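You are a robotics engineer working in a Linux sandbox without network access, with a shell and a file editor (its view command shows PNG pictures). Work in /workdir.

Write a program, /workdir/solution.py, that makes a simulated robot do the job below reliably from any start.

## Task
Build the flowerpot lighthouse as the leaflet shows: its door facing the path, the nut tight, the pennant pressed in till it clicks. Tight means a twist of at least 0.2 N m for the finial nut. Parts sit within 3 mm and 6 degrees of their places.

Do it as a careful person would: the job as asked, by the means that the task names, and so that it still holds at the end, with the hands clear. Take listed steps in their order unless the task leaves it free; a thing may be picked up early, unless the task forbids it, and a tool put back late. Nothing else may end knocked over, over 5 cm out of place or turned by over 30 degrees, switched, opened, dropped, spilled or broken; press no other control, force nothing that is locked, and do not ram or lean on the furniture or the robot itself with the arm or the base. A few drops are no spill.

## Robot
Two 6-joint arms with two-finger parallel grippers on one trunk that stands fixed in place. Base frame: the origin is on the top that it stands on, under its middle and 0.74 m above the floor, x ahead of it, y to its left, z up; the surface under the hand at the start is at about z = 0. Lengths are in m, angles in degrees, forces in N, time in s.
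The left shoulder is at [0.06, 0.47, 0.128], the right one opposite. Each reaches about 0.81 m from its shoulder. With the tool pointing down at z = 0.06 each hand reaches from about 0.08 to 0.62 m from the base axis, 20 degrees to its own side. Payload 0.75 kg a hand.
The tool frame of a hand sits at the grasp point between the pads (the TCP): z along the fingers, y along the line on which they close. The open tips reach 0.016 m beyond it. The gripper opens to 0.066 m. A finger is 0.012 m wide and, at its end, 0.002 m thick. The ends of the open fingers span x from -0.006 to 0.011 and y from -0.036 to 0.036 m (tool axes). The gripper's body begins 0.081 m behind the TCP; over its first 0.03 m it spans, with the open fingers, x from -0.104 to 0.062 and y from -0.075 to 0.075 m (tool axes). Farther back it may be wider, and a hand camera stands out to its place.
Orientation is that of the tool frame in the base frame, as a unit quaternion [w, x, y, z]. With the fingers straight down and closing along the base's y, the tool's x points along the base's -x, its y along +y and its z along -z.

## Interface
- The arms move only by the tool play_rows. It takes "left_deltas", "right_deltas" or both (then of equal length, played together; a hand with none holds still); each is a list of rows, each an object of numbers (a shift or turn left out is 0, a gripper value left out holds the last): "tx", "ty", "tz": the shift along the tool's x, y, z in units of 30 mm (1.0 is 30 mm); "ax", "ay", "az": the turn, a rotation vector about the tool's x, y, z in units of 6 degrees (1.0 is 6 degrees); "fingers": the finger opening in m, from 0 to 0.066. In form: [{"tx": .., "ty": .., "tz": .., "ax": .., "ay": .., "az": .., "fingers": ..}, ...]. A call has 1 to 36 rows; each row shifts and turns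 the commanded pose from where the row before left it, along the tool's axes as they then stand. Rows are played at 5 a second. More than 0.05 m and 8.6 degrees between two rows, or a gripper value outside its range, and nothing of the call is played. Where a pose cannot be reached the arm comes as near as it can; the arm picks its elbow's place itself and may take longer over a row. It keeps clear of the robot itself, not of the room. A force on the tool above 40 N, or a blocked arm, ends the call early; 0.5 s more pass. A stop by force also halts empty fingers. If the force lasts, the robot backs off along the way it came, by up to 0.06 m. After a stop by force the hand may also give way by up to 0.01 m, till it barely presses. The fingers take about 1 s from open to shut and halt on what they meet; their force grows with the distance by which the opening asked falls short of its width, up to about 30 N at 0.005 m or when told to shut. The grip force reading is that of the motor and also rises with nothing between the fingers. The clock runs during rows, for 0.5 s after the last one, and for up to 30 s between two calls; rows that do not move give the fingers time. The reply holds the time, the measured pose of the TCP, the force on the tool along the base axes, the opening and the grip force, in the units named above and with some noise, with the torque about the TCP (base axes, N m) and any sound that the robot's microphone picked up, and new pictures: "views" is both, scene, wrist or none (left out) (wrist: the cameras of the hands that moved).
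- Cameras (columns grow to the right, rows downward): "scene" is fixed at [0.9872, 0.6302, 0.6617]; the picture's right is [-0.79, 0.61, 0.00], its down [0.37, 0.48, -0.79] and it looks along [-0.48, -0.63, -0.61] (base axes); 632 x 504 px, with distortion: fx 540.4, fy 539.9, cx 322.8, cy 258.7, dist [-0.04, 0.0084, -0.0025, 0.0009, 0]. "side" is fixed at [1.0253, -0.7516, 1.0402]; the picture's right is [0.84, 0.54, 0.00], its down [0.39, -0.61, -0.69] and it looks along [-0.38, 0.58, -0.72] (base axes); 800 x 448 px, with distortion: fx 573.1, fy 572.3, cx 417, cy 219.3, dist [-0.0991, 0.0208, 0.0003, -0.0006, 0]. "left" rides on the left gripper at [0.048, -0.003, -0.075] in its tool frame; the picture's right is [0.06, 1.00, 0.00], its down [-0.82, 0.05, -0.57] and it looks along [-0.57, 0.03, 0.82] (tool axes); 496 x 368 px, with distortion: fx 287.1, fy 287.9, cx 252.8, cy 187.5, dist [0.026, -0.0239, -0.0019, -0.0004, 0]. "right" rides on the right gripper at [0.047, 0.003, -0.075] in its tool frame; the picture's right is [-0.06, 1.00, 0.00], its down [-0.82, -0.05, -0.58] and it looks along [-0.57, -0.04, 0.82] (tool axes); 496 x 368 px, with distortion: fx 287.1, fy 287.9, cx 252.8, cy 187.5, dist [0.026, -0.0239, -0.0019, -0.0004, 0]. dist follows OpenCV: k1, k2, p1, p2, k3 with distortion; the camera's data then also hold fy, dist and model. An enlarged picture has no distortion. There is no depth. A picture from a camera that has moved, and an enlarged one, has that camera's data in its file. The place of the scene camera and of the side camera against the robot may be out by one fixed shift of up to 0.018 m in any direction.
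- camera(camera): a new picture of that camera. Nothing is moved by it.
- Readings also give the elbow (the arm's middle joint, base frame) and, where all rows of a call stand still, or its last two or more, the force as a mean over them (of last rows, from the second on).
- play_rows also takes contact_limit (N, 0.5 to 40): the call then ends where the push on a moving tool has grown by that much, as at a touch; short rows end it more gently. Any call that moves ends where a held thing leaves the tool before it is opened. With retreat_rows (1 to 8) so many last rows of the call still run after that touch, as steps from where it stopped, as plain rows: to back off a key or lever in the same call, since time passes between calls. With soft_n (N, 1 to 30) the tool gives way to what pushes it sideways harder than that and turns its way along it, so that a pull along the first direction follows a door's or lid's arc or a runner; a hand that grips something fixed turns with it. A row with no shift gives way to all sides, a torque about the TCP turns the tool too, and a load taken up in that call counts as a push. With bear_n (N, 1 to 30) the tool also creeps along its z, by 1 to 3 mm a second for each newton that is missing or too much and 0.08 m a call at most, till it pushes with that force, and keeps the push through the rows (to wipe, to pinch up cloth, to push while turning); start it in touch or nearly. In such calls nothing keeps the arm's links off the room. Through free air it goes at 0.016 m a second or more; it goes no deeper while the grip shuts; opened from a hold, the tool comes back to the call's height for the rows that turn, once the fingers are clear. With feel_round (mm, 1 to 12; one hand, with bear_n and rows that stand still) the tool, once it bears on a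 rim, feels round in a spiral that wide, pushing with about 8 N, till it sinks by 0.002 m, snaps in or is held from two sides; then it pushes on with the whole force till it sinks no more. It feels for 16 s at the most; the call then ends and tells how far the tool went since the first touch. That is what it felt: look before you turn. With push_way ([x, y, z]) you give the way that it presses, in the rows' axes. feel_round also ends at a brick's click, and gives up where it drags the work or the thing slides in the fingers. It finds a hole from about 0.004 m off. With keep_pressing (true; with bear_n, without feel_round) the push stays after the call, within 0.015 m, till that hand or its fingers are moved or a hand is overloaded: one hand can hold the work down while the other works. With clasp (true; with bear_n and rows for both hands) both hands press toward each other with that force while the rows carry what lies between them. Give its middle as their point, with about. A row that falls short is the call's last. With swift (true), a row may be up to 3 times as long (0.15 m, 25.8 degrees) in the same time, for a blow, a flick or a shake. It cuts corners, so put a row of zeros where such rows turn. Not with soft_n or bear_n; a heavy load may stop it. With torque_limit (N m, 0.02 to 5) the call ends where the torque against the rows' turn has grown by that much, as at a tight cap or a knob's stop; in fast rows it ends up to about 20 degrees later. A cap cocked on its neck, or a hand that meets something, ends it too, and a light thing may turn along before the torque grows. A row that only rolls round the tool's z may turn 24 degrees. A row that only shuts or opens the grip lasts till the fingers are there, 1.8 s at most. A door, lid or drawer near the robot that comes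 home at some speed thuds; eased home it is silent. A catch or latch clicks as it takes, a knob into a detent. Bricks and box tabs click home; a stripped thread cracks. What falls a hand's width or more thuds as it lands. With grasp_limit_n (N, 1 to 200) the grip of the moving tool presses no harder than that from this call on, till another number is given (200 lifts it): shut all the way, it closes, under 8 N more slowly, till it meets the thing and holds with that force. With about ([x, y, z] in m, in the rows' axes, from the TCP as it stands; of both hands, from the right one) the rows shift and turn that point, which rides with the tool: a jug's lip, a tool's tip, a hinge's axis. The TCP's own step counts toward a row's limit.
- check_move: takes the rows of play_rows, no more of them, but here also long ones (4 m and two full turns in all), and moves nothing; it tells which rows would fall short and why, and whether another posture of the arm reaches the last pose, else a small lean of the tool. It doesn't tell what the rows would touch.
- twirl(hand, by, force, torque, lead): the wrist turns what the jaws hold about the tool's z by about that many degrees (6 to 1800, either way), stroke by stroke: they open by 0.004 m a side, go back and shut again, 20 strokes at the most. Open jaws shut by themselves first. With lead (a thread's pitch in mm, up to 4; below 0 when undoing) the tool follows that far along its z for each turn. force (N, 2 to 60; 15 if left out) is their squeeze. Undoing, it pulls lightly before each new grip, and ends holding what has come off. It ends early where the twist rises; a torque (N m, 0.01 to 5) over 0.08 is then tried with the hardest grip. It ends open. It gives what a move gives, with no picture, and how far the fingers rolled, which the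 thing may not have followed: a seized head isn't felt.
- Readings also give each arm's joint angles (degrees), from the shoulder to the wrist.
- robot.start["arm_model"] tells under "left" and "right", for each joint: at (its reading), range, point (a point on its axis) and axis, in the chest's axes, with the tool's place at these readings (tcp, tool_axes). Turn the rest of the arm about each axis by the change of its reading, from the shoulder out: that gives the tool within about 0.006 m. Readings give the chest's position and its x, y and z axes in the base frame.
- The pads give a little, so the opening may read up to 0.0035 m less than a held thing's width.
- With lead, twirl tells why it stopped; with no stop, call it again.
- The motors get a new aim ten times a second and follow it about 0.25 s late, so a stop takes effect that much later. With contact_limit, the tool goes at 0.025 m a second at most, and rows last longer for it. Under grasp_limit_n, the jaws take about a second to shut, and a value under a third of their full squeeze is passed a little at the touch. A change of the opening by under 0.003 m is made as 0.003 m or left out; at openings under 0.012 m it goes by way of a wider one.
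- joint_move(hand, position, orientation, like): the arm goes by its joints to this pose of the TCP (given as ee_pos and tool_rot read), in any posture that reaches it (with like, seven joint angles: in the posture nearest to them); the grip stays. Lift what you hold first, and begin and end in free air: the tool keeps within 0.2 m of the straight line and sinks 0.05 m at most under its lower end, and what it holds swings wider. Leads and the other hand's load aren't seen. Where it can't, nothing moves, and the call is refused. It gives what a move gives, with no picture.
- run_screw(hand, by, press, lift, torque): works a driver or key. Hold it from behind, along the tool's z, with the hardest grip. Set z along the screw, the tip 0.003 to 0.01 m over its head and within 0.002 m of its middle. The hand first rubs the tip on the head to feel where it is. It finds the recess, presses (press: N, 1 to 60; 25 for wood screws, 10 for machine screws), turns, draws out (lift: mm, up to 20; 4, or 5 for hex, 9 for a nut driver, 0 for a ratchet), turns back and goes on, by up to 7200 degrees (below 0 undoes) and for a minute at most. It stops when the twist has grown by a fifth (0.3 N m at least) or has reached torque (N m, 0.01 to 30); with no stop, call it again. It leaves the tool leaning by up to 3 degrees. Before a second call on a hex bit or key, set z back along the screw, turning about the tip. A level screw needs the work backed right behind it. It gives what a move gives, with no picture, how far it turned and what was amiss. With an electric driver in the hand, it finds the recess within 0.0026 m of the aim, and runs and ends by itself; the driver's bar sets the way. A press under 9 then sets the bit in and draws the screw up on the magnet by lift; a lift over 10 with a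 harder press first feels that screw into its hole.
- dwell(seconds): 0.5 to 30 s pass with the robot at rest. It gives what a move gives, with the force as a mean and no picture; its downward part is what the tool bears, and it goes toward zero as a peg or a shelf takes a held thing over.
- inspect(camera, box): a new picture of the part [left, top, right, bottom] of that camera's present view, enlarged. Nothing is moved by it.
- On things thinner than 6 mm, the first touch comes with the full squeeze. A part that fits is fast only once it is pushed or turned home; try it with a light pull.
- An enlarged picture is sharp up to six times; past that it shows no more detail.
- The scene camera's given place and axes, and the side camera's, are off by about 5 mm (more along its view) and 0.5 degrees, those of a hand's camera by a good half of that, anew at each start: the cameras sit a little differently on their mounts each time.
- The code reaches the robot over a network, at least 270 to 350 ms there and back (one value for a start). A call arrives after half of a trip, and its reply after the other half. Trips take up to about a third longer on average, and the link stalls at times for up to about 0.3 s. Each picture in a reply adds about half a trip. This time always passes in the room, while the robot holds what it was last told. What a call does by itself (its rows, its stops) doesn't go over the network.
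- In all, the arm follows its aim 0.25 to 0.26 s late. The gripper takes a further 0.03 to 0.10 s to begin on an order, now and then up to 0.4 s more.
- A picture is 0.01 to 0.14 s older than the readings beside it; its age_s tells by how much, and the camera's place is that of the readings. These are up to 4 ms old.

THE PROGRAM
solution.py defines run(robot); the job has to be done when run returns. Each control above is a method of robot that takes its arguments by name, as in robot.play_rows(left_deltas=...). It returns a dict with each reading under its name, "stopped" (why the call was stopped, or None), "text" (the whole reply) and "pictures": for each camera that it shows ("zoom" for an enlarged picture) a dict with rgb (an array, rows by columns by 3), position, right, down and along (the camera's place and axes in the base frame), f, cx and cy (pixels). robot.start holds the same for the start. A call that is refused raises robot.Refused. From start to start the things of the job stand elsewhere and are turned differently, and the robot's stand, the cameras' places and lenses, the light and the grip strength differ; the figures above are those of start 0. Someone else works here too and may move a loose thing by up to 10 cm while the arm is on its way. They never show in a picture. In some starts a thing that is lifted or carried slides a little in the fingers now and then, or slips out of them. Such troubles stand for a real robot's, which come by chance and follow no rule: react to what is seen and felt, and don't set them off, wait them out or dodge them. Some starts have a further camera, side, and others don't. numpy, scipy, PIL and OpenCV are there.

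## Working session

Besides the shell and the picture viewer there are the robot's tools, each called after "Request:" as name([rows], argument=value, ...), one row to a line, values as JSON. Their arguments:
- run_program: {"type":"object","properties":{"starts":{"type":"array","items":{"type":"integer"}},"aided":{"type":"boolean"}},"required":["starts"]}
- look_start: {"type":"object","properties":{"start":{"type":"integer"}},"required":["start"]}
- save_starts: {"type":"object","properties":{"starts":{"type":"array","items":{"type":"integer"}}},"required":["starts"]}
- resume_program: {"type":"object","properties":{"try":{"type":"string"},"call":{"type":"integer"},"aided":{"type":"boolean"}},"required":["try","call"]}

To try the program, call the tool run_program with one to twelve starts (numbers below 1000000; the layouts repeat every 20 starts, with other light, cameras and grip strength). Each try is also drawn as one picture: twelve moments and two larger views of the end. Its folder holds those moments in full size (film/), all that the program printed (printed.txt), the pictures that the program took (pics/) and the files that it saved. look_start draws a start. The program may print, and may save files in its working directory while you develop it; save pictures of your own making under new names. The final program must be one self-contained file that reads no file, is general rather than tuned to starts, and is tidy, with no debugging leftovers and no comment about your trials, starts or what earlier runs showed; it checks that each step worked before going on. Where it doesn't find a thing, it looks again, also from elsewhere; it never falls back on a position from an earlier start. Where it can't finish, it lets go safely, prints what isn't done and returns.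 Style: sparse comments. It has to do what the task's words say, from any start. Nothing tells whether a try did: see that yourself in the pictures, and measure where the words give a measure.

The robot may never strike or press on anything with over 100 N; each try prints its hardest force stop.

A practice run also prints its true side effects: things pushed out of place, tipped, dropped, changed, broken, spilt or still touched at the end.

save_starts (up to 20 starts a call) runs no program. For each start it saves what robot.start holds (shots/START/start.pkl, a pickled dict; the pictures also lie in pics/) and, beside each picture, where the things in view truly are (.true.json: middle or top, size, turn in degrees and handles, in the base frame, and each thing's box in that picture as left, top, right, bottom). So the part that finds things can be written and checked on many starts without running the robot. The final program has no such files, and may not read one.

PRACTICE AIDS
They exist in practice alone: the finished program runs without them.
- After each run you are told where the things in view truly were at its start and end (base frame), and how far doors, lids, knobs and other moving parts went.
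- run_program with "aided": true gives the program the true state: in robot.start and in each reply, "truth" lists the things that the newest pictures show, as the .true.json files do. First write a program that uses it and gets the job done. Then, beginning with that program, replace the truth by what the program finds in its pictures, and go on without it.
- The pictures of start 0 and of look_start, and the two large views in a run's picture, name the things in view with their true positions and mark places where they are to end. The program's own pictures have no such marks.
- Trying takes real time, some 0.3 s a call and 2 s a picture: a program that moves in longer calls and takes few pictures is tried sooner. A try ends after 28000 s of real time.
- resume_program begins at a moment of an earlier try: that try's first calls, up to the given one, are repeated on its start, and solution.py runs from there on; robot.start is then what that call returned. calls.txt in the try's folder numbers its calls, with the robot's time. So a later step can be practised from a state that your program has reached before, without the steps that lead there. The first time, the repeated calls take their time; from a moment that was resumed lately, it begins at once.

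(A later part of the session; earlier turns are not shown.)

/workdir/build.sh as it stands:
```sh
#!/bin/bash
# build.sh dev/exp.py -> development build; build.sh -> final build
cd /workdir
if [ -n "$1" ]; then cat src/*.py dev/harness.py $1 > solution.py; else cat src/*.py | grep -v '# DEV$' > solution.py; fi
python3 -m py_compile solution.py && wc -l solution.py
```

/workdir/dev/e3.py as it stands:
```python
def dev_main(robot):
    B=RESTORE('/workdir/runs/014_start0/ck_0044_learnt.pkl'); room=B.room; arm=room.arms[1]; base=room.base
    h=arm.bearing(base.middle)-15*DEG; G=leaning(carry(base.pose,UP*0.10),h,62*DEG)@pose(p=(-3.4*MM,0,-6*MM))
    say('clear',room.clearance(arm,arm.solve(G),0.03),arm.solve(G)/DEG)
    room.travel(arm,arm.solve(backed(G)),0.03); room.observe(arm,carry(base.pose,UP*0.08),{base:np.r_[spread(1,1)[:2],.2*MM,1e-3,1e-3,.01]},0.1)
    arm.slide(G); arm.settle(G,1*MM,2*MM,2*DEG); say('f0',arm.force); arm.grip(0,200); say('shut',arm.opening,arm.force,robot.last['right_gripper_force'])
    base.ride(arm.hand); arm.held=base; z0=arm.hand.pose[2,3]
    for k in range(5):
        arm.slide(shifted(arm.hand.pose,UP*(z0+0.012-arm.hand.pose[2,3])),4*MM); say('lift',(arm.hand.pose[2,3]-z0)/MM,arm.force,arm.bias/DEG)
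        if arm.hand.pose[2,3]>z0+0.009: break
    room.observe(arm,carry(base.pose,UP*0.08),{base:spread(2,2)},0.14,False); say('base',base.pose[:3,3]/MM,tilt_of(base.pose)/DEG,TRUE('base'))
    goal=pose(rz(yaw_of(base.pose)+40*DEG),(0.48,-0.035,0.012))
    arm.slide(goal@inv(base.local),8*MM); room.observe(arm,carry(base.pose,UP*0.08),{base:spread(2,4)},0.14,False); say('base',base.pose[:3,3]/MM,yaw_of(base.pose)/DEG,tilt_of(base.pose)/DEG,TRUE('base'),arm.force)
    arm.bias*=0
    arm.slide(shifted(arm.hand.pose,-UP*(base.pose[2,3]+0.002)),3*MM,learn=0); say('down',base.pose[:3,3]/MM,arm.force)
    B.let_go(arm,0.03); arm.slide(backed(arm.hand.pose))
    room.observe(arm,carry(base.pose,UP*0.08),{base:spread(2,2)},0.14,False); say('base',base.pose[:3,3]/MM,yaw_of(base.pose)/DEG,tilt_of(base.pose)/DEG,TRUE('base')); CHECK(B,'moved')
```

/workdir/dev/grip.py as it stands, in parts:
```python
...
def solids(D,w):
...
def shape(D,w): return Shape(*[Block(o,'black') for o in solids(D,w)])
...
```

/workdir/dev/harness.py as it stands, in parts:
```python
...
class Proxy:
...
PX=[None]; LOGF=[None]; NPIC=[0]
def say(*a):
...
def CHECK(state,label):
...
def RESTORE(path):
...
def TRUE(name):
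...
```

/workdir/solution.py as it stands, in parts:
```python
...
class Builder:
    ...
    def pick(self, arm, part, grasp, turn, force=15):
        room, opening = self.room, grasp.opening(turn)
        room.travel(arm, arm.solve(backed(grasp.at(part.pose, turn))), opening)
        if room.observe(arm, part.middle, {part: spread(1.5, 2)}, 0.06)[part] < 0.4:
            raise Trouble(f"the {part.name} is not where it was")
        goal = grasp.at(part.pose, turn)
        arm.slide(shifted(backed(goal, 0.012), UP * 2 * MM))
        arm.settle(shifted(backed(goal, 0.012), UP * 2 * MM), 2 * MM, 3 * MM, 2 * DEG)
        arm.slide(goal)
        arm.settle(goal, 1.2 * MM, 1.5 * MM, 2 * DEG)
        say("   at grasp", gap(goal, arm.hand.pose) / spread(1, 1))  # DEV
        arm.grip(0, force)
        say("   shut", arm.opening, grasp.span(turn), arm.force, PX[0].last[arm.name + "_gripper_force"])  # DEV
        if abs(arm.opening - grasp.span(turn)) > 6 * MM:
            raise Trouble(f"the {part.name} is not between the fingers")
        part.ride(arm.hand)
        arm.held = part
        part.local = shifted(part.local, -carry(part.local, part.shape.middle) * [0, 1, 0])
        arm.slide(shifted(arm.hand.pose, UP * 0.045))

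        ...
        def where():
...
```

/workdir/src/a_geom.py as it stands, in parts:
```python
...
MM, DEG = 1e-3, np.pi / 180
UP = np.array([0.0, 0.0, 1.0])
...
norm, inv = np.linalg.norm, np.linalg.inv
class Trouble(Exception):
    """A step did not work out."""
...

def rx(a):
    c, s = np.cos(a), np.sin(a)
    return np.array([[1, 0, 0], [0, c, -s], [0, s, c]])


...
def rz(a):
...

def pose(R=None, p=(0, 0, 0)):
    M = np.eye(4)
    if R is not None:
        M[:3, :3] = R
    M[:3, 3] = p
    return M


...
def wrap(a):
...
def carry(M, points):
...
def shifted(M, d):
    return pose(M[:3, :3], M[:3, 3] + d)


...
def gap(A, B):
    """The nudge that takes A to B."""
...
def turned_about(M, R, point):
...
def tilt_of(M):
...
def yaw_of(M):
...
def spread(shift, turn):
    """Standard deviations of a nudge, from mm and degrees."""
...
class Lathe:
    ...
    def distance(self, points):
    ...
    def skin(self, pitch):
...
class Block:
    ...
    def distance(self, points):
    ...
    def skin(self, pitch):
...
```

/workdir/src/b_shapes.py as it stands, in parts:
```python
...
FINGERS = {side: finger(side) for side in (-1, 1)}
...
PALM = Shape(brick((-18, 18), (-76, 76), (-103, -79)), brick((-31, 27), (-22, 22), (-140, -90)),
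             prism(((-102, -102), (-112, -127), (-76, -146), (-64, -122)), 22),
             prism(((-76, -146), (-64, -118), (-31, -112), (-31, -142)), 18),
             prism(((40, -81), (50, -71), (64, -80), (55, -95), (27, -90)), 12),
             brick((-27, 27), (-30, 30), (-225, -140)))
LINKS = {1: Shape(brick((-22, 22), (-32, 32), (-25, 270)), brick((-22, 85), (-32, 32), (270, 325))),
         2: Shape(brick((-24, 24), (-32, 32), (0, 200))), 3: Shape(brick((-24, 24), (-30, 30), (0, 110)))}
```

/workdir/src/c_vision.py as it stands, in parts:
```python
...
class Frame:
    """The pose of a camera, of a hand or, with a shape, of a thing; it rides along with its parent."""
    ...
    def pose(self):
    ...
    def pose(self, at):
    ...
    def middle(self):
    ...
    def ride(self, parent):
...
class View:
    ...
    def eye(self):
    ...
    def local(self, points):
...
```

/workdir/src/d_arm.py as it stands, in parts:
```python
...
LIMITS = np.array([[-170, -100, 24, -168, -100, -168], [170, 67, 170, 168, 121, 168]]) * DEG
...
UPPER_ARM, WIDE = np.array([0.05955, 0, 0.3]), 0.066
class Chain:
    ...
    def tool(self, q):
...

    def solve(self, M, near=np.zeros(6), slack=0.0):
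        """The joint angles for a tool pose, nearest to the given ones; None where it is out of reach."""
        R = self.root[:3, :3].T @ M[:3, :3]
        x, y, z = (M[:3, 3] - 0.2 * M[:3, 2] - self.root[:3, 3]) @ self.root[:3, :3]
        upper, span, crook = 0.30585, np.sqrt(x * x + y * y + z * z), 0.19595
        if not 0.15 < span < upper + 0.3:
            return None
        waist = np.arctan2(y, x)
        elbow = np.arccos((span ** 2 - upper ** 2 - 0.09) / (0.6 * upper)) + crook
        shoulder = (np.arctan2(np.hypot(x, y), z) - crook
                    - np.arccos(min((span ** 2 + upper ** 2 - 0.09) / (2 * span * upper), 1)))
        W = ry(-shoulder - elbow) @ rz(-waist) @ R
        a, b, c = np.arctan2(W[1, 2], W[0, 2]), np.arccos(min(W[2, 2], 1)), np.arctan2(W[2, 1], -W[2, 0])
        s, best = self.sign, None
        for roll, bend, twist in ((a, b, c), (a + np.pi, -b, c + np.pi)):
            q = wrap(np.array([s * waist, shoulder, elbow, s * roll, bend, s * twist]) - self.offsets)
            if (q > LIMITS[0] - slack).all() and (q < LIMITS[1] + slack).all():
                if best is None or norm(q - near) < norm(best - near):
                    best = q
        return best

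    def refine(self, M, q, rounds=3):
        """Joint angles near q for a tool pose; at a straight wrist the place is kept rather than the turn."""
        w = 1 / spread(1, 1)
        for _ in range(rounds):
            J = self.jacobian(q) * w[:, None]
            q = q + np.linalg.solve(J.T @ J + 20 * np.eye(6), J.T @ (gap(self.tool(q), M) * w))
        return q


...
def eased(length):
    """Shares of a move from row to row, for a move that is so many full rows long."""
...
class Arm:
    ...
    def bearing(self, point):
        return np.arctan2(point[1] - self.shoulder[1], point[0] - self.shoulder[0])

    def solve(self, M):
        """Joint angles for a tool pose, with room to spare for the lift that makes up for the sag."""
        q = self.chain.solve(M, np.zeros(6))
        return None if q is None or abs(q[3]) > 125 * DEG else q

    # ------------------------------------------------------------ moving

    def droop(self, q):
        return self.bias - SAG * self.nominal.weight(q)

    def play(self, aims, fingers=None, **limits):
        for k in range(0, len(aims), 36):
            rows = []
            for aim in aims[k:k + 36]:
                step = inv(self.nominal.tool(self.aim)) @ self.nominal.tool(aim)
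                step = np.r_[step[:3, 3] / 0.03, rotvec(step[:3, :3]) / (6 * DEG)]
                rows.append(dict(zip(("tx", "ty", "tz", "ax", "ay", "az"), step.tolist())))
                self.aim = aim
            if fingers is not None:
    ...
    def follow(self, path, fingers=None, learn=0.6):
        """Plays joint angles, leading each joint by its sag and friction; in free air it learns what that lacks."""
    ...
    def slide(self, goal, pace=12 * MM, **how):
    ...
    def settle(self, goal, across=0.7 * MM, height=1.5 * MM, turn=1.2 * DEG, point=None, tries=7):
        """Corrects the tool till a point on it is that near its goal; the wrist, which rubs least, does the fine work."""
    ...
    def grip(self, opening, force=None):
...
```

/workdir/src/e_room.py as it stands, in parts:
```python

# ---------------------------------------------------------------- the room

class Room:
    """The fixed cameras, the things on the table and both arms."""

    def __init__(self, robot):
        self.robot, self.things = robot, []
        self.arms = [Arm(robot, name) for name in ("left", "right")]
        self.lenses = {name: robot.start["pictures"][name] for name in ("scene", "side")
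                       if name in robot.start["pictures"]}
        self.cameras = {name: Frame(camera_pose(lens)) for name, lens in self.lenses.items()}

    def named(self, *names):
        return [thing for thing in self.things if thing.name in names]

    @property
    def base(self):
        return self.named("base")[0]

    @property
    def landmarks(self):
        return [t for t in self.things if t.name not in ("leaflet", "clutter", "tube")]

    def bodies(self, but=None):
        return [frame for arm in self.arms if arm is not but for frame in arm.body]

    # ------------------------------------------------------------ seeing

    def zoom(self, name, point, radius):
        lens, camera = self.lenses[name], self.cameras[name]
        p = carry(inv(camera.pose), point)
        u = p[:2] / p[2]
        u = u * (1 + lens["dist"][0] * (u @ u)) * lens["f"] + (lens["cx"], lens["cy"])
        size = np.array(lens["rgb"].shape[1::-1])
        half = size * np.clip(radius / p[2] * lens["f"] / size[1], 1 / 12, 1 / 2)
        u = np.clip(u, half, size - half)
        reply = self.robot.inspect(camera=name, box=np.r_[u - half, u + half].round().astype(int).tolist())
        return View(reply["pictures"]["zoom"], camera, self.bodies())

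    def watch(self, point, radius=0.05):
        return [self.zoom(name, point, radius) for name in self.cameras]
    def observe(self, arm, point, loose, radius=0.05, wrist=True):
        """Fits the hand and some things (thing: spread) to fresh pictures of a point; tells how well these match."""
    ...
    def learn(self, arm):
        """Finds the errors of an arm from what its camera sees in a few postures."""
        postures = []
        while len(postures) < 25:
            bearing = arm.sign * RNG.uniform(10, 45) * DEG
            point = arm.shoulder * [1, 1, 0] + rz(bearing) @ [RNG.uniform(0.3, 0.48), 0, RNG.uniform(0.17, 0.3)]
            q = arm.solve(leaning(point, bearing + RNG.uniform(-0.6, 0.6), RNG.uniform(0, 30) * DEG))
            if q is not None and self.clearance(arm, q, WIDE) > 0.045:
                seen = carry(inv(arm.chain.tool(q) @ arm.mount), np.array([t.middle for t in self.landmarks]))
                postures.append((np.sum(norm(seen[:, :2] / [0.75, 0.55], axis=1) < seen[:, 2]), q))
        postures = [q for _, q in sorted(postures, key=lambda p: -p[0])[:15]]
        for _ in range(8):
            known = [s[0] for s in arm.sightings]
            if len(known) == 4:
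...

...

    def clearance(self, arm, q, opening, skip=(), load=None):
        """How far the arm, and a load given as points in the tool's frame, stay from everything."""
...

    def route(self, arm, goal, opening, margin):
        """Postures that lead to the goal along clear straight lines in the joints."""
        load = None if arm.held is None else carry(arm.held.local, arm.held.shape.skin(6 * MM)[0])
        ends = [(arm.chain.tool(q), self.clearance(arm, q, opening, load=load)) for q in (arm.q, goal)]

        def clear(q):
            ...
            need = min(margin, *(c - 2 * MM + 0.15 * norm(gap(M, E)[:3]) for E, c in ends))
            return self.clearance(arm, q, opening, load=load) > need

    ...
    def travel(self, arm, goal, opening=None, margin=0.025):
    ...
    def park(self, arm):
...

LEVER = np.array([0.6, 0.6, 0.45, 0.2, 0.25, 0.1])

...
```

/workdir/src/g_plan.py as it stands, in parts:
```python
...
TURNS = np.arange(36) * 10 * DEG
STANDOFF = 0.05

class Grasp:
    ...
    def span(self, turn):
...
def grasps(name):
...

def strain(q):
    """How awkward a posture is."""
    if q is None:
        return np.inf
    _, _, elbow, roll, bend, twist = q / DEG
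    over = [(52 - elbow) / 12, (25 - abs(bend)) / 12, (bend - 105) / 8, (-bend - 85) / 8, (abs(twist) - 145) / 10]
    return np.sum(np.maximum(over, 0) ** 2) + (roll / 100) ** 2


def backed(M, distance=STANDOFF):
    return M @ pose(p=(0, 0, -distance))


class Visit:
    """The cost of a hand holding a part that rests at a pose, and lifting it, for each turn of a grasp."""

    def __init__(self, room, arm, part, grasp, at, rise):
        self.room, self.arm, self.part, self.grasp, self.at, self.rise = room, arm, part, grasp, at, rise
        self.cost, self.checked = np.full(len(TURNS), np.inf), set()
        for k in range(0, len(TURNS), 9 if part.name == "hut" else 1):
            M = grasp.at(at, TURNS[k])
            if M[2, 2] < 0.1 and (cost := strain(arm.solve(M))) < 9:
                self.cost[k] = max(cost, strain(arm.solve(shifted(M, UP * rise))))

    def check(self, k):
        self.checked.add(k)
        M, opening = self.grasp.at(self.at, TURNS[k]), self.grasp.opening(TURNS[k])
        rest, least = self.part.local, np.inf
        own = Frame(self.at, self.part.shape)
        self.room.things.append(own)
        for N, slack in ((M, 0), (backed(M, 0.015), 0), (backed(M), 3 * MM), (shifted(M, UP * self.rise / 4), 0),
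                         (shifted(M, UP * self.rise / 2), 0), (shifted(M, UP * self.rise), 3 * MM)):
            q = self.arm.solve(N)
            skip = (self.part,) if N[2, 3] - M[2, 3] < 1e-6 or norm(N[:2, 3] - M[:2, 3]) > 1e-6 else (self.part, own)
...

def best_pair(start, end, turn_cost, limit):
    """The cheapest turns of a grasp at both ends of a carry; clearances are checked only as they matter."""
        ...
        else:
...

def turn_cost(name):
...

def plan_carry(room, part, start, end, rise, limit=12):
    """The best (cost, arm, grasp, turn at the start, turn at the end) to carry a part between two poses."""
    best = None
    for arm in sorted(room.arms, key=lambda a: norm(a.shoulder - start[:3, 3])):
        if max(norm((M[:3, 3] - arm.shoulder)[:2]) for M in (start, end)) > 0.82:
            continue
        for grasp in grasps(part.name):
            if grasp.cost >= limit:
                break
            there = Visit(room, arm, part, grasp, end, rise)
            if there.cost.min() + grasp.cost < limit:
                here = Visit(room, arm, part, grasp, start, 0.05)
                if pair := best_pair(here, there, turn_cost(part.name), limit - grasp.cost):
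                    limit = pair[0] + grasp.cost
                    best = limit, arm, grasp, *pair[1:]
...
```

```bash
cd /workdir
cat > src/h_job.py <<'E'


# ---------------------------------------------------------------- the job

# name, seat on the base in mm, how far the part travels from first engaging to its seat, height of its mouth
STEPS = (("tree", (-69.5, -18.5, 12.5), 10, 0), ("hut", (71, -12, 22.5), 9, 0), ("large", (0, 0, 22.8), 150, 57),
         ("spacer", (0, 0, 84.8), 145, 0), ("medium", (0, 0, 73.8), 107, 49), ("spacer", (0, 0, 127.8), 102, 0),
         ("small", (0, 0, 124.8), 64, 41), ("saucer", (0, 0, 170.8), 59, 0), ("bead", (0, 0, 175.3), 55, 0),
         ("tube", (0, 0, 175.3), 55, 0), ("roof", (0, 0, 204.3), 26, 0), ("nut", (0, 0, 221.5), 8.5, 0),
         ("pennant", (0, 0, 236.5), 11, 0))
ON_TABLE = np.r_[0.7 * MM, 0.7 * MM, 0.2 * MM, 0.05 * DEG, 0.05 * DEG, 0.3 * DEG]


class Builder:
    def __init__(self, room):
        self.room = room

    def pick(self, arm, part, grasp, turn, force=15):
        room, opening = self.room, grasp.opening(turn)
        room.travel(arm, arm.solve(backed(grasp.at(part.pose, turn))), opening)
        if room.observe(arm, part.middle, {part: spread(1.5, 2)}, 0.06)[part] < 0.4:
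            raise Trouble(f"the {part.name} is not where it was")
        goal = grasp.at(part.pose, turn)
        arm.slide(shifted(backed(goal, 0.012), UP * 2 * MM))
        arm.settle(shifted(backed(goal, 0.012), UP * 2 * MM), 2 * MM, 3 * MM, 2 * DEG)
        arm.slide(goal)
        arm.settle(goal, 1.2 * MM, 1.5 * MM, 2 * DEG)
        say("   at grasp", gap(goal, arm.hand.pose) / spread(1, 1))  # DEV
        arm.grip(0, force)
        say("   shut", arm.opening, grasp.span(turn), arm.force, PX[0].last[arm.name + "_gripper_force"])  # DEV
        if abs(arm.opening - grasp.span(turn)) > 6 * MM:
            raise Trouble(f"the {part.name} is not between the fingers")
        part.ride(arm.hand)
        arm.held = part
        part.local = shifted(part.local, -carry(part.local, part.shape.middle) * [0, 1, 0])
        arm.slide(shifted(arm.hand.pose, UP * 0.045))

    def let_go(self, arm, opening):
        arm.grip(opening)
        arm.play([arm.aim] * 2)
        arm.held.ride(None)
        arm.held = None

    def insert(self, arm, part, turn, seat, depth, mouth):
        room, base = self.room, self.room.base

        def off():
            """Where the part's mouth is, from where it will be when the part is seated."""
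            return carry(inv(base.pose) @ part.pose, UP * mouth) - seat - UP * mouth

        def raised(height):
            at = inv(base.pose) @ part.pose
            spin = np.round(yaw_of(at) / np.pi) * np.pi if part.name == "hut" else yaw_of(at)
            return base.pose @ pose(rz(spin), seat + UP * height) @ inv(part.local)

        def look(sigma, wrist=False):
            point = carry(base.pose, seat + UP * (off()[2] + part.shape.middle[2] / 2))
            room.observe(arm, point, {part: sigma, base: ON_TABLE}, 0.06, wrist)
            say("   seen", (off() - UP * depth) / MM, tilt_of(part.pose) / DEG, TRUE(part.name))  # DEV

        room.travel(arm, arm.solve(base.pose @ pose(rz(turn), seat + UP * (depth + mouth + 0.02)) @ inv(part.local)))
        look(spread(1.5, 3), True)
        for _ in range(8):
            if off()[2] > depth + 10 * MM:
                arm.slide(raised(depth + 6 * MM))
            arm.settle(raised(depth + 4 * MM), 0.5 * MM, 2 * MM, 1.5 * DEG, carry(part.pose, UP * mouth))
            look(spread(0.5, 1))
            if norm(off()[:2]) > 1 * MM:
                continue
            arm.slide(raised(depth - 10 * MM), 4 * MM, learn=0)
            say("   lowered", (off() - UP * depth) / MM, arm.force)  # DEV
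            look(spread(1, 2))
            if off()[2] < depth - 3 * MM or part.name in ("nut", "pennant"):
                break
            arm.slide(shifted(arm.hand.pose, UP * 5 * MM))
        else:
            raise Trouble(f"the {part.name} does not go in")
        if part.name in ("nut", "pennant"):
            return
        if off()[2] > 12 * MM:
            arm.slide(raised(5 * MM), learn=0)
        arm.slide(raised(-3 * MM), 3 * MM, learn=0)
        say("   seat", off() / MM, arm.force)  # DEV
E
cat > dev/e4.py <<'E'
def step(B,k):
    room=B.room; name,seat,depth,mouth=STEPS[k]; seat=np.array(seat)*MM; depth*=MM; mouth*=MM
    part=[t for t in room.named(name) if t.parent is None][0]; t0=time.time()
    plan=plan_carry(room,part,part.pose,room.base.pose@pose(p=seat),depth+mouth+0.02,40)
    if plan is None: say('NO PLAN',name); return
    cost,arm,g,a,b=plan
    for o in room.arms:
        if o is not arm: room.park(o)
    say('plan',name,round(cost,2),arm.name,round(g.lean/DEG),g.flip,round(a/DEG),round(b/DEG),round(time.time()-t0,1)); B.pick(arm,part,g,a); opening=g.opening(a)
    B.insert(arm,part,b-a,seat,depth,mouth)
    if name in('nut','pennant'): CHECK(B,name+'_on'); return
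    B.let_go(arm,opening); arm.slide(backed(arm.hand.pose))
    room.observe(arm,part.middle,{part:spread(1,2),room.base:ON_TABLE},0.07,False); part.ride(room.base)
    say('placed',name,part.local[:3,3]/MM,tilt_of(part.local)/DEG,yaw_of(part.local)/DEG,TRUE(name),TRUE('base')); CHECK(B,name)
E
cp dev/e4.py dev/steps.py; cat >> dev/e4.py <<'E'
def dev_main(robot):
    B=RESTORE('/workdir/runs/016_start0/ck_0067_moved.pkl')
    for k in range(12): step(B,k)
E
./build.sh dev/e4.py
```

```text
1349 solution.py
```

Request:
resume_program(try="016_start0", call=67, aided=true)

```text
start 0: the program ran to its end; ended at 576 s after 214 calls; force stops 0; side effects: light nut is still touched; picture: runs/017_start0/film.png
truly, at the start (base frame, m): lighthouse base middle [0.569, -0.017, 0.116], turned -70.0 degrees; large tower pot middle [0.428, -0.25, 0.04], turned 90.0 degrees; medium tower pot middle [0.531, -0.262, 0.036], turned 8.0 degrees; small tower pot middle [0.548, -0.362, 0.032], turned -71.0 degrees; wooden spacer middle [0.616, -0.378, 0.028], turned 159.0 degrees; wooden spacer middle [0.632, -0.295, 0.028], turned 141.0 degrees; gallery saucer middle [0.371, 0.213, 0.016], turned 2.0 degrees; lamp bead middle [0.32, 0.311, 0.011], turned -57.0 degrees; lantern tube middle [0.51, 0.137, 0.021], turned 67.0 degrees; lantern roof middle [0.441, 0.399, 0.015], turned 105.0 degrees; toy hut middle [0.624, 0.353, 0.029], turned 61.0 degrees; toy tree middle [0.559, 0.32, 0.04], turned 108.0 degrees; finial nut middle [0.655, 0.174, 0.017], turned -60.0 degrees; blue pennant middle [0.529, 0.393, 0.013], turned 47.0 degrees; leaflet middle [0.2, -0.083, 0.133], turned 98.0 degrees; ware board middle [0.503, -0.305, 0.005], turned 90.0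 degrees
truly, at the end (base frame, m): lighthouse base middle [0.482, -0.038, 0.116], turned -32.0 degrees; large tower pot middle [0.482, -0.038, 0.055], turned 17.0 degrees; medium tower pot middle [0.482, -0.038, 0.102], turned -72.0 degrees; small tower pot middle [0.483, -0.038, 0.149], turned 69.0 degrees; wooden spacer middle [0.482, -0.038, 0.105], turned -153.0 degrees; wooden spacer middle [0.482, -0.038, 0.148], turned -169.0 degrees; gallery saucer middle [0.371, 0.213, 0.016], turned 2.0 degrees; lamp bead middle [0.32, 0.311, 0.011], turned -57.0 degrees; lantern tube middle [0.51, 0.137, 0.021], turned 67.0 degrees; lantern roof middle [0.441, 0.399, 0.015], turned 105.0 degrees; toy hut middle [0.624, 0.353, 0.029], turned 61.0 degrees; toy tree middle [0.413, -0.016, 0.043], turned 70.0 degrees; finial nut middle [0.482, -0.038, 0.243], turned -128.0 degrees; blue pennant middle [0.529, 0.393, 0.013], turned 47.0 degrees; leaflet middle [0.2, -0.083, 0.133], turned 98.0 degrees; ware board middle [0.503, -0.305, 0.005], turned 90.0 degrees
cpu 49.135539483
```

```bash
cd /workdir; grep -v "observe\|checkp" runs/017_start0/log.txt | cut -c1-170 | sed 's/array//g' | head -120
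```

```text
[68 139s] plan tree 0.09 left 30 0 240 340 4.7
[75 152s]    at grasp [-0.9 -0.5 -0.1 -0.2 -0.1 -0.3]
[76 154s]    shut 0.0246 0.026000000000000002 [ 0.2 -0.1  0.2] 12.5
[81 163s]    seen [ 1.2  0.1 22.2] 0.3270412579755868 [(([414., -18.,  78.]), 68.0, 0)]
[91 180s]    seen [-0.6 -0.9  4.7] 0.5025764849806674 [(([412., -17.,  60.]), 68.0, 1)]
[100 194s]    seen [0.7 1.4 5. ] 0.5860058986085596 [(([414., -16.,  61.]), 68.0, 1)]
[105 201s]    seen [-0.1 -0.2  5. ] 0.5241636990057185 [(([413., -17.,  61.]), 68.0, 1)]
[106 205s]    lowered [ 1.3 -0.2 -2.9] [-2.1  3.7  4. ]
[108 205s]    seen [-0.1  0.4 -3. ] 2.261758695868191 [(([414., -18.,  53.]), 68.0, 2)]
[109 210s]    seat [ 4.1 -1.   6.6] [ 1.1 -0.3  4.4]
[114 216s] placed tree [-65.2 -19.4  15.5] 0.7800286693663375 99.61582852610381 [(([413., -16.,  43.]), 70.0, 0)] [(([482., -38., 116.]), -32.0, 0)]
[114 216s] NO PLAN hut
[115 225s] plan large 1.68 right 52 0 50 100 5.5
[121 239s]    at grasp [-0.7  0.1 -0.9 -0.1  0.2  0. ]
[122 241s]    shut 0.0592 0.056 [ 1.2  0.1 -0.8] 14.3
[127 251s]    seen [-0.6  0.2 80. ] 0.4580833731782403 [(([481., -38., 285.]), 18.0, 0)]
[132 260s]    seen [0.4 0.6 4.7] 0.7272077590350353 [(([482., -38., 210.]), 18.0, 0)]
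[133 265s]    lowered [  0.6   0.5 -10.4] [ 0.9  0.5 -0.5]
[135 265s]    seen [  0.5   0.6 -10.2] 0.3307893777141105 [(([482., -38., 194.]), 18.0, 1)]
[137 274s]    seat [ 0.2 -0.   2.5] [-2.  -1.9  1.3]
[142 279s] placed large [-0.3  0.9 23. ] 0.3971216460180951 49.11513338141789 [(([482., -38.,  55.]), 17.0, 0)] [(([482., -38., 116.]), -32.0, 0)]
[142 279s] plan spacer 0.24 right 40 0 190 80 0.2
[149 297s]    at grasp [-0.4 -0.9  0.4  0.2  0.3 -0.8]
[150 299s]    shut 0.018 0.019 [-1.8 -0.5 -0.1] 13.7
[155 309s]    seen [-2.2  1.2 20.4] 0.8681342696370369 [(([480., -36., 270.]), -142.0, 0), (([ 632., -295.,   28.]), 141.0, 0)]
[158 314s]    seen [-0.5 -0.4  3.9] 0.7376391988493021 [(([481., -38., 254.]), -142.0, 1), (([ 632., -295.,   28.]), 141.0, 0)]
[159 318s]    lowered [ -0.7   0.3 -12.7] [1.5 2.  1.2]
[161 318s]    seen [  0.    0.8 -12.3] 0.45650920522773575 [(([482., -37., 238.]), -142.0, 1), (([ 632., -295.,   28.]), 141.0, 0)]
[163 327s]    seat [-0.3  0.4 -0.1] [-2.1 -3.7  2.9]
[168 332s] placed spacer [ 0.2  0.8 84.4] 0.2792992779371459 -109.8781594776751 [(([482., -38., 105.]), -153.0, 0), (([ 632., -295.,   28.]), 141.0, 0)] [(
[168 332s] plan medium 0.44 right 47 0 110 70 0.4
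[174 349s]    at grasp [-0.5 -0.8 -0.6 -0.1  0.3 -0.1]
[175 351s]    shut 0.0528 0.049 [ 1.3 -0.3  0.5] 13.0
[180 362s]    seen [ 0.4 -1.  70.1] 0.5023836346254809 [(([481., -39., 280.]), -73.0, 1)]
[190 380s]    seen [0.4 0.6 4.3] 0.7695535312185018 [(([482., -38., 213.]), -73.0, 1)]
[191 385s]    lowered [ -0.1   0.6 -11.5] [1.6 0.9 0.6]
[193 385s]    seen [  0.4   0.8 -10.9] 0.2463347217096551 [(([482., -38., 198.]), -73.0, 0)]
[195 393s]    seat [0.3 0.3 0.9] [-0.6 -2.2  1.7]
[200 398s] placed medium [-0.4  0.7 74.1] 0.5143756345191474 -40.49386503076673 [(([482., -38., 102.]), -73.0, 0)] [(([482., -38., 116.]), -32.0, 0)]
[200 398s] plan spacer 0.17 right 40 0 220 80 0.2
[207 415s]    at grasp [ 0.3 -0.7  0.5  0.4 -0.2 -0.1]
[208 417s]    shut 0.018 0.019 [1.7 0.9 0.2] 13.8
[213 426s]    seen [-3.  -0.5 22.3] 0.7100648595604312 [(([482., -38., 105.]), -153.0, 0), (([479., -37., 272.]), -171.0, 0)]
[220 438s]    seen [0.5 0.4 4. ] 0.329688190371496 [(([482., -38., 105.]), -153.0, 0), (([482., -38., 254.]), -171.0, 1)]
[221 442s]    lowered [  0.3   0.4 -12.9] [0.4 1.8 1.5]
[223 442s]    seen [  0.3   0.7 -12.9] 0.540320603138125 [(([482., -38., 105.]), -153.0, 0), (([482., -38., 237.]), -171.0, 1)]
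[225 450s]    seat [-0.3  0.4  0.5] [-4.1 -2.8  2.1]
[230 456s] placed spacer [ -0.1   0.2 127.7] 0.28237927543904934 -139.07910704132473 [(([482., -38., 105.]), -153.0, 0), (([482., -38., 148.]), -169.0, 0)] [(ar
[230 456s] plan small 0.31 right 47 0 340 80 0.3
[238 477s]    at grasp [-0.4  0.3  0.6 -1.  -0.1  0.2]
[239 479s]    shut 0.0452 0.042 [1.5 0.6 1.1] 13.2
[245 493s]    seen [-5.9 -4.3 63.5] 0.8865111577651184 [(([475., -38., 276.]), 68.0, 0)]
[250 502s]    seen [-0.   0.6  3.7] 0.8234912592535709 [(([482., -38., 216.]), 68.0, 1)]
[251 507s]    lowered [-0.8  0.3 -7.3] [-0.4  0.1 -1.2]
[253 507s]    seen [-0.8  0.6 -6.9] 0.20665586338724554 [(([481., -38., 206.]), 69.0, 0)]
[255 515s]    seat [0.6 0.9 1.9] [-2.6 -2.3  1.8]
[260 521s] placed small [  0.5   1.3 124.9] 0.809159813759685 101.13938001339457 [(([483., -38., 149.]), 69.0, 1)] [(([482., -38., 116.]), -32.0, 0)]
[260 521s] NO PLAN saucer
[260 521s] NO PLAN bead
[260 521s] NO PLAN tube
[260 521s] NO PLAN roof
[261 538s] plan nut 0.39 left 60 0 50 330 9.3
[267 551s]    at grasp [-0.1 -0.4  1.3  0.  -0.   0.1]
[268 553s]    shut 0.0249 0.026000000000000002 [ 1.2 -0.4  0. ] 14.1
[273 561s]    seen [ 1.5  1.5 22.6] 0.40355000923518136 [(([484., -38., 267.]), -116.0, 1)]
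[278 569s]    seen [-0.2  0.4  3.6] 0.8958840427814823 [(([482., -38., 248.]), -116.0, 1)]
[279 574s]    lowered [ 0.6 -0.5 -2. ] [ 0.8 -1.3  4.5]
[281 574s]    seen [ 0.1 -0.1 -1.2] 0.27859666623252316 [(([482., -38., 243.]), -128.0, 0)]
```

```bash
cd /workdir; ls runs/017_start0/*.pkl | tr '\n' ' '; python3 mont.py 1 0.85 runs/017_start0/dbg/0{108,114,281}_observe.jpg
```

```text
runs/017_start0/ck_0114_tree.pkl runs/017_start0/ck_0142_large.pkl runs/017_start0/ck_0168_spacer.pkl runs/017_start0/ck_0200_medium.pkl runs/017_start0/ck_0230_spacer.pkl runs/017_start0/ck_0260_small.pkl runs/017_start0/ck_0281_nut_on.pkl 
```

View /tmp/m.png

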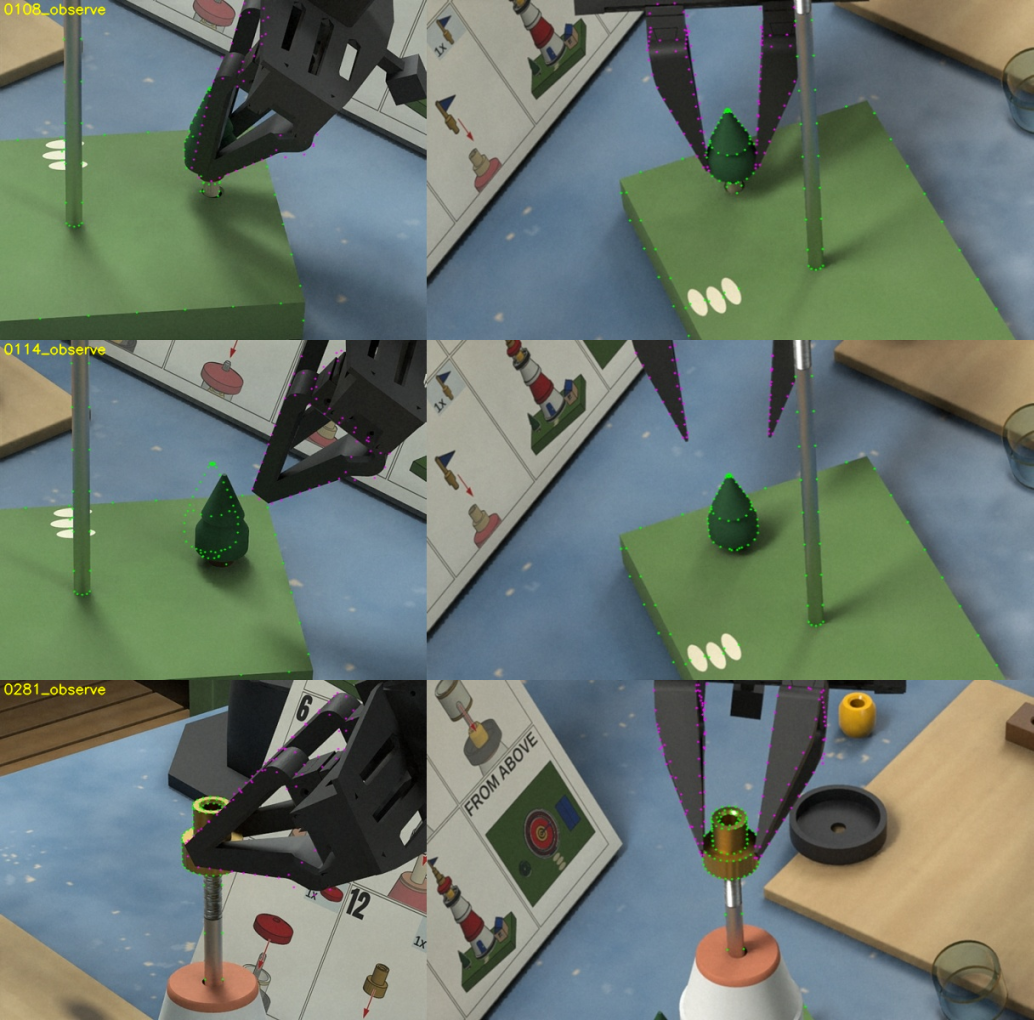

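```bash
cd /workdir; python3 - <<'E'
s=open('src/d_arm.py').read()
a=s.index("    def solve(self, M, near"); b=s.index("    def refine(")
s=s[:a]+'''    def solve(self, M):
        """The joint angles for one tool pose or many, with the forearm rolled least; NaN where out of reach."""
        M = inv(self.root) @ M
        x, y, z = np.moveaxis(M[..., :3, 3] - 0.2 * M[..., :3, 2], -1, 0)
        upper, crook, span = 0.30585, 0.19595, np.clip(np.sqrt(x * x + y * y + z * z), 0.05, 0.6058)
        waist = np.arctan2(y, x)
        elbow = np.arccos((span ** 2 - upper ** 2 - 0.09) / (0.6 * upper)) + crook
        shoulder = (np.arctan2(np.hypot(x, y), z) - crook
                    - np.arccos((span ** 2 + upper ** 2 - 0.09) / (2 * span * upper)))
        W = ry(-shoulder - elbow) @ rz(-waist) @ M[..., :3, :3]
        roll, twist = np.arctan2(W[..., 1, 2], W[..., 0, 2]), np.arctan2(W[..., 2, 1], -W[..., 2, 0])
        bend, s = np.arccos(W[..., 2, 2].clip(-1, 1)), self.sign
        q = wrap(np.stack([np.stack([s * waist, shoulder, elbow, s * (roll + k * np.pi), bend * (1 - 2 * k),
                                     s * (twist + k * np.pi)], -1) for k in (0, 1)]) - self.offsets)
        cost = np.where(((q > LIMITS[0]) & (q < LIMITS[1])).all(-1), np.abs(q[..., 3]) - 0.5 * np.sign(q[..., 4]), 9)
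        return np.where(cost.min(0)[..., None] < 9, np.where((cost[0] < cost[1])[..., None], *q), np.nan)

'''+s[b:]
a=s.index("    def solve(self, M):\n        \"\"\"Joint angles for a tool pose, with room"); b=s.index("    # ------------------------------------------------------------ moving")
s=s[:a]+'''    def solve(self, M):
        q = self.chain.solve(M)
        return None if np.isnan(q[0]) else q

'''+s[b:]
open('src/d_arm.py','w').write(s)

s=open('src/a_geom.py').read()
a=s.index("def rx(a)"); b=s.index("def pose(")
s=s[:a]+'''def plane_turn(angle, i, j):
    R = np.zeros(np.shape(angle) + (3, 3))
    R[..., i, i] = R[..., j, j] = np.cos(angle)
    R[..., j, i] = np.sin(angle)
    R[..., i, j], R[..., 3 - i - j, 3 - i - j] = -R[..., j, i], 1
    return R


def ry(angle):
    return plane_turn(angle, 2, 0)


def rz(angle):
    return plane_turn(angle, 0, 1)


'''+s[b:]
s=s.replace('''    M = np.eye(4)
    if R is not None:
        M[:3, :3] = R
    M[:3, 3] = p
    return M''','''    M = np.zeros(np.shape(R)[:-2] + (4, 4))
    M[..., :3, :3], M[..., :3, 3], M[..., 3, 3] = R, p, 1
    return M''').replace("def pose(R=None,","def pose(R=np.eye(3),")
s=s.replace("    return pose(M[:3, :3], M[:3, 3] + d)\n","    return pose(M[..., :3, :3], M[..., :3, 3] + d)\n")
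open('src/a_geom.py','w').write(s)

s=open('src/e_room.py').read()
a=s.index("    def clearance("); b=s.index("    def route(")
s=s[:a]+'''    def obstacles(self, arm, skip=(), other_arm=True):
        others = self.things + self.bodies(arm) * other_arm
        return Obstacles([thing for thing in others if thing not in skip and thing is not arm.held])

'''+s[b:]
s=s.replace('''        load = None if arm.held is None else carry(arm.held.local, arm.held.shape.skin(6 * MM)[0])
        ends = [(arm.chain.tool(q), self.clearance(arm, q, opening, load=load)) for q in (arm.q, goal)]
''','''        obstacles = self.obstacles(arm)
        ends = [(arm.chain.tool(q), obstacles.clearance(arm, q, opening, arm.held, margin + 2 * MM))
                for q in (arm.q, goal)]
''').replace("return self.clearance(arm, q, opening, load=load) > need","return obstacles.clearance(arm, q, opening, arm.held, need + MM, need) > need")
s=s.replace("self.clearance(arm, q, WIDE) > 0.045","self.obstacles(arm).clearance(arm, q, WIDE, None, 0.05) > 0.045")
s=s[:s.index("LEVER = np.array")].rstrip()+"\n"
head='''

# ---------------------------------------------------------------- the room

LEVER = np.array([0.6, 0.6, 0.45, 0.2, 0.25, 0.1])
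WARY = {"hand": 15 * MM, "finger": 15 * MM, "arm": 20 * MM, "leaflet": 10 * MM}


def patch(link, points, margin):
    middle = (points.min(0) + points.max(0)) / 2
    return link, points, margin, middle, (norm(points - middle, axis=1) + margin).max()


@functools.cache
def arm_patches(opening):
    """Groups of points on the arm: their link, how far each is to stay from things, and a ball round them."""
    patches = [patch(k, shape.skin(20 * MM)[0], 10 * MM) for k, shape in LINKS.items()]
    points = np.vstack([PALM.skin(9 * MM)[0], *(solid.corners for solid in PALM.solids)])
    patches += [patch(5, points[pick], 3 * MM) for pick in (points[:, 2] < -0.15, (points[:, 2] >= -0.15)
                & (points[:, 0] < -0.03), (points[:, 2] >= -0.15) & (points[:, 0] >= -0.03))]
    for side, shape in FINGERS.items():
        points = np.vstack([shape.skin(4 * MM)[0], shape.solids[0].corners])
        patches.append(patch(5, points + (0, side * opening / 2, 0), np.maximum(-points[:, 2] * 0.035, 0)))
    return patches


class Obstacles:
    """The table and some things as they stand now."""

    def __init__(self, things):
        self.shapes, self.back = [t.shape for t in things], inv(np.array([t.pose for t in things]))
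        self.boxes, self.wary = np.array([s.box for s in self.shapes]), [WARY.get(t.name, 0) for t in things]

    def clearance(self, arm, q, opening, load=None, plenty=12 * MM, too_little=-1):
        """How far the arm and its load stay from everything; exact only between too little and plenty."""
        links, patches = arm.chain.links(q), arm_patches(round(opening, 3))
        if load is not None:
            patches = [*patches, patch(5, carry(load.local, load.shape.skin(6 * MM)[0]), 0)]
        middles, radii = np.array([carry(links[p[0]], p[3]) for p in patches]), np.array([p[4] for p in patches])
        least = plenty
        for i in np.flatnonzero(middles[:, 2] - radii < plenty):
            link, points, margin = patches[i][:3]
            least = min(least, (points @ links[link][2, :3] + links[link][2, 3] - margin).min())
        local = middles @ self.back[:, :3, :3].transpose(0, 2, 1) + self.back[:, None, :3, 3]
        bound = norm(local - local.clip(self.boxes[:, :1], self.boxes[:, 1:]), axis=2) - radii - np.c_[self.wary]
        for k, i in zip(*np.unravel_index(np.argsort(bound, None), bound.shape)):
            if bound[k, i] > least or least < too_little:
                break
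            link, points, margin = patches[i][:3]
            points, margin = carry(self.back[k] @ links[link], points), np.broadcast_to(margin, len(points))
            near = norm(points - points.clip(*self.boxes[k]), axis=1) < max(least, 0) + margin + self.wary[k] + MM
            if near.any():
                least = min(least, (self.shapes[k].distance(points[near]) - margin[near]).min() - self.wary[k])
        return least

'''
s=head+s[s.index("\nclass Room:"):]
open('src/e_room.py','w').write(s)

s=open('src/g_plan.py').read()
a=s.index("def strain(q)"); b=s.index("def best_pair")
s=s[:a]+'''def strain(q):
    """How awkward postures are."""
    _, _, elbow, roll, bend, twist = np.moveaxis(q, -1, 0) / DEG
    over = [(50 - elbow) / 10, (22 - abs(bend)) / 10, (bend - 105) / 8, (-bend - 85) / 8, (abs(twist) - 145) / 10]
    return np.nan_to_num(np.sum(np.maximum(over, 0) ** 2, 0) + (roll / 100) ** 2, nan=np.inf)


def backed(M, distance=STANDOFF):
    return M @ pose(p=(0, 0, -distance))


class Visit:
    """The cost of a hand coming to a part that rests at a pose, and lifting it, for each turn of a grasp."""

    def __init__(self, arm, grasp, at, rise, obstacles):
        self.arm, self.grasp, self.obstacles, self.checked = arm, grasp, obstacles, set()
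        M = grasp.at(at, TURNS)
        self.q = arm.chain.solve(np.array([M, backed(M, 0.02), backed(M)]
                                          + [shifted(M, UP * rise * share) for share in (0.25, 0.5, 1)]))
        self.cost = strain(self.q).max(0) + 0.003 * (np.ptp(self.q, axis=0) / DEG / 4).max(1) ** 2
        self.cost[(M[:, 2, 2] > 0.1) | np.isnan(self.cost) | (grasp.name == "hut") & (np.arange(36) % 9 > 0)] = np.inf

    def check(self, k):
        self.checked.add(k)
        least, opening = 10 * MM, self.grasp.opening(TURNS[k])
        for n, spare in enumerate(np.array([0, 1, 4, 1, 1, 4]) * MM):
            if least > TIGHT:
                least = self.obstacles[n > 2].clearance(self.arm, self.q[n, k], opening, None, least + spare,
                                                        TIGHT + spare) - spare
        self.cost[k] += (2 * MM / least) ** 2 if least > TIGHT else np.inf


'''+s[b:]
s=s.replace("STANDOFF = 0.05","STANDOFF, TIGHT = 0.05, 0.8 * MM")
a=s.index("def plan_carry")
s=s[:a]+'''def plan_carry(room, part, start, end, rise, limit=12):
    """The best (cost, arm, grasp, turn at the start, turn at the end) to carry a part between two poses."""
    others, best, options = [t for t in room.things if t is not part], None, []
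    around = [(Obstacles([*others, Frame(at, part.shape)]), Obstacles(others)) for at in (start, end)]
    for arm, grasp in itertools.product(room.arms, grasps(part.name)):
        if max(norm((M[:3, 3] - arm.shoulder)[:2]) for M in (start, end)) < 0.82:
            here, there = Visit(arm, grasp, start, 0.05, around[0]), Visit(arm, grasp, end, rise, around[1])
            options.append((grasp.cost + here.cost.min() + there.cost.min(), arm, grasp, here, there))
    for bound, arm, grasp, here, there in sorted(options, key=lambda o: o[0]):
        if bound < limit and (pair := best_pair(here, there, turn_cost(part.name), limit - grasp.cost)):
            best = pair[0] + grasp.cost, arm, grasp, *pair[1:]
            limit = best[0] - 0.15
    return best
'''
open('src/g_plan.py','w').write(s)
E
cat > dev/load.py <<'E'
import os,glob
os.environ['OMP_NUM_THREADS']=os.environ['OPENBLAS_NUM_THREADS']='1'
for _f in sorted(glob.glob('/workdir/src/*.py'))+['/workdir/dev/harness.py','/workdir/dev/tools.py']: exec(compile(open(_f).read(),_f,'exec'))
LOGF[0]=sys.stdout
def offline(path):
    class R: start={}
    PX[0]=Proxy(R()); return RESTORE(path)
E
cat > /tmp/t.py <<'E'
exec(open('/workdir/dev/load.py').read())
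B=offline('runs/017_start0/ck_0260_small.pkl'); room=B.room
for name,seat,depth,mouth in STEPS:
    P=[t for t in room.named(name) if t.parent is None]
    if not P: continue
    part=P[0]; t0=time.time(); plan=plan_carry(room,part,part.pose,room.base.pose@pose(p=np.array(seat)*MM),(depth+mouth+20)*MM,40)
    print(name,plan and (round(plan[0],2),plan[1].name,round(plan[2].lean/DEG),plan[2].flip,round(plan[3]/DEG),round(plan[4]/DEG)),round(time.time()-t0,1))
a=room.arms[0]; ob=room.obstacles(a); import timeit; print(timeit.timeit(lambda: ob.clearance(a,a.q,.066),number=100)*10,'ms', timeit.timeit(lambda: a.chain.links(a.q),number=100)*10)
E
python3 /tmp/t.py
```

```text
hut None 0.1
saucer (0.73, 'left', 56, 0, 320, 340) 0.2
bead (0.47, 'left', 52, 0, 290, 340) 0.1
tube (0.31, 'left', 52, 0, 240, 340) 0.1
roof (0.26, 'left', 52, 0, 350, 340) 0.0
nut (0.41, 'left', 56, 0, 50, 340) 0.1
pennant (0.79, 'left', 90, 0, 290, 330) 0.1
0.10513786000046821 ms 0.04351577000306861
```

```bash
cd /workdir; cat >> src/h_job.py <<'E'

    def arc(self, arm, M, axis, opening, skip):
        """How far a hand pose can turn about an upright axis, clockwise (below zero) and back."""
        obstacles, ends = self.room.obstacles(arm, skip), []
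        for step in (-4 * DEG, 4 * DEG):
            angle, before = 0, arm.chain.solve(M)
            while abs(angle) < 100 * DEG:
                q = arm.chain.solve(turned_about(M, rz(angle + step), axis))
                if (strain(q) > max(2.5, strain(before)) or np.abs(q - before).max() > 15 * DEG
                        or obstacles.clearance(arm, q, opening) < 2 * MM):
                    break
                angle, before = angle + step, q
            ends.append(angle)
        return ends

    def swivel(self, arm, M, axis, angle, sink=0, **how):
        """Turns the hand from a pose about an upright axis."""
        q, path = arm.q, []
        for t in eased(abs(angle) / (4 * DEG)):
            path.append(q := arm.chain.refine(shifted(turned_about(M, rz(angle * t), axis), -UP * sink * t), q))
        arm.follow(path, **how)
E
cp dev/steps.py dev/e5.py; cat >> dev/e5.py <<'E'
def dev_main(robot):
    B=RESTORE('/workdir/runs/017_start0/ck_0260_small.pkl')
    for k in range(7,12): step(B,k)
E
./build.sh dev/e5.py
```

```text
1377 solution.py
```

Request:
resume_program(try="017_start0", call=260, aided=true)

```text
start 0: the program ran to its end; ended at 807 s after 148 calls; force stops 0; side effects: light nut is still touched; picture: runs/018_start0/film.png
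truly, at the start (base frame, m): lighthouse base middle [0.569, -0.017, 0.116], turned -70.0 degrees; large tower pot middle [0.428, -0.25, 0.04], turned 90.0 degrees; medium tower pot middle [0.531, -0.262, 0.036], turned 8.0 degrees; small tower pot middle [0.548, -0.362, 0.032], turned -71.0 degrees; wooden spacer middle [0.616, -0.378, 0.028], turned 159.0 degrees; wooden spacer middle [0.632, -0.295, 0.028], turned 141.0 degrees; gallery saucer middle [0.371, 0.213, 0.016], turned 2.0 degrees; lamp bead middle [0.32, 0.311, 0.011], turned -57.0 degrees; lantern tube middle [0.51, 0.137, 0.021], turned 67.0 degrees; lantern roof middle [0.441, 0.399, 0.015], turned 105.0 degrees; toy hut middle [0.624, 0.353, 0.029], turned 61.0 degrees; toy tree middle [0.559, 0.32, 0.04], turned 108.0 degrees; finial nut middle [0.655, 0.174, 0.017], turned -60.0 degrees; blue pennant middle [0.529, 0.393, 0.013], turned 47.0 degrees; leaflet middle [0.2, -0.083, 0.133], turned 98.0 degrees; ware board middle [0.503, -0.305, 0.005], turned 90.0 degrees
truly, at the end (base frame, m): lighthouse base middle [0.482, -0.038, 0.116], turned -32.0 degrees; large tower pot middle [0.483, -0.038, 0.055], turned 16.0 degrees; medium tower pot middle [0.483, -0.038, 0.102], turned -73.0 degrees; small tower pot middle [0.483, -0.038, 0.149], turned 68.0 degrees; wooden spacer middle [0.483, -0.038, 0.105], turned -154.0 degrees; wooden spacer middle [0.482, -0.038, 0.148], turned -169.0 degrees; gallery saucer middle [0.483, -0.038, 0.179], turned -13.0 degrees; lamp bead middle [0.482, -0.038, 0.188], turned 26.0 degrees; lantern tube middle [0.484, -0.039, 0.193], turned 71.0 degrees; lantern roof middle [0.483, -0.039, 0.214], turned -41.0 degrees; toy hut middle [0.624, 0.353, 0.029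], turned 61.0 degrees; toy tree middle [0.414, -0.016, 0.043], turned 69.0 degrees; finial nut middle [0.483, -0.038, 0.243], turned -120.0 degrees; blue pennant middle [0.529, 0.393, 0.013], turned 47.0 degrees; leaflet middle [0.2, -0.083, 0.133], turned 98.0 degrees; ware board middle [0.503, -0.305, 0.005], turned 90.0 degrees
cpu 22.700358905
```

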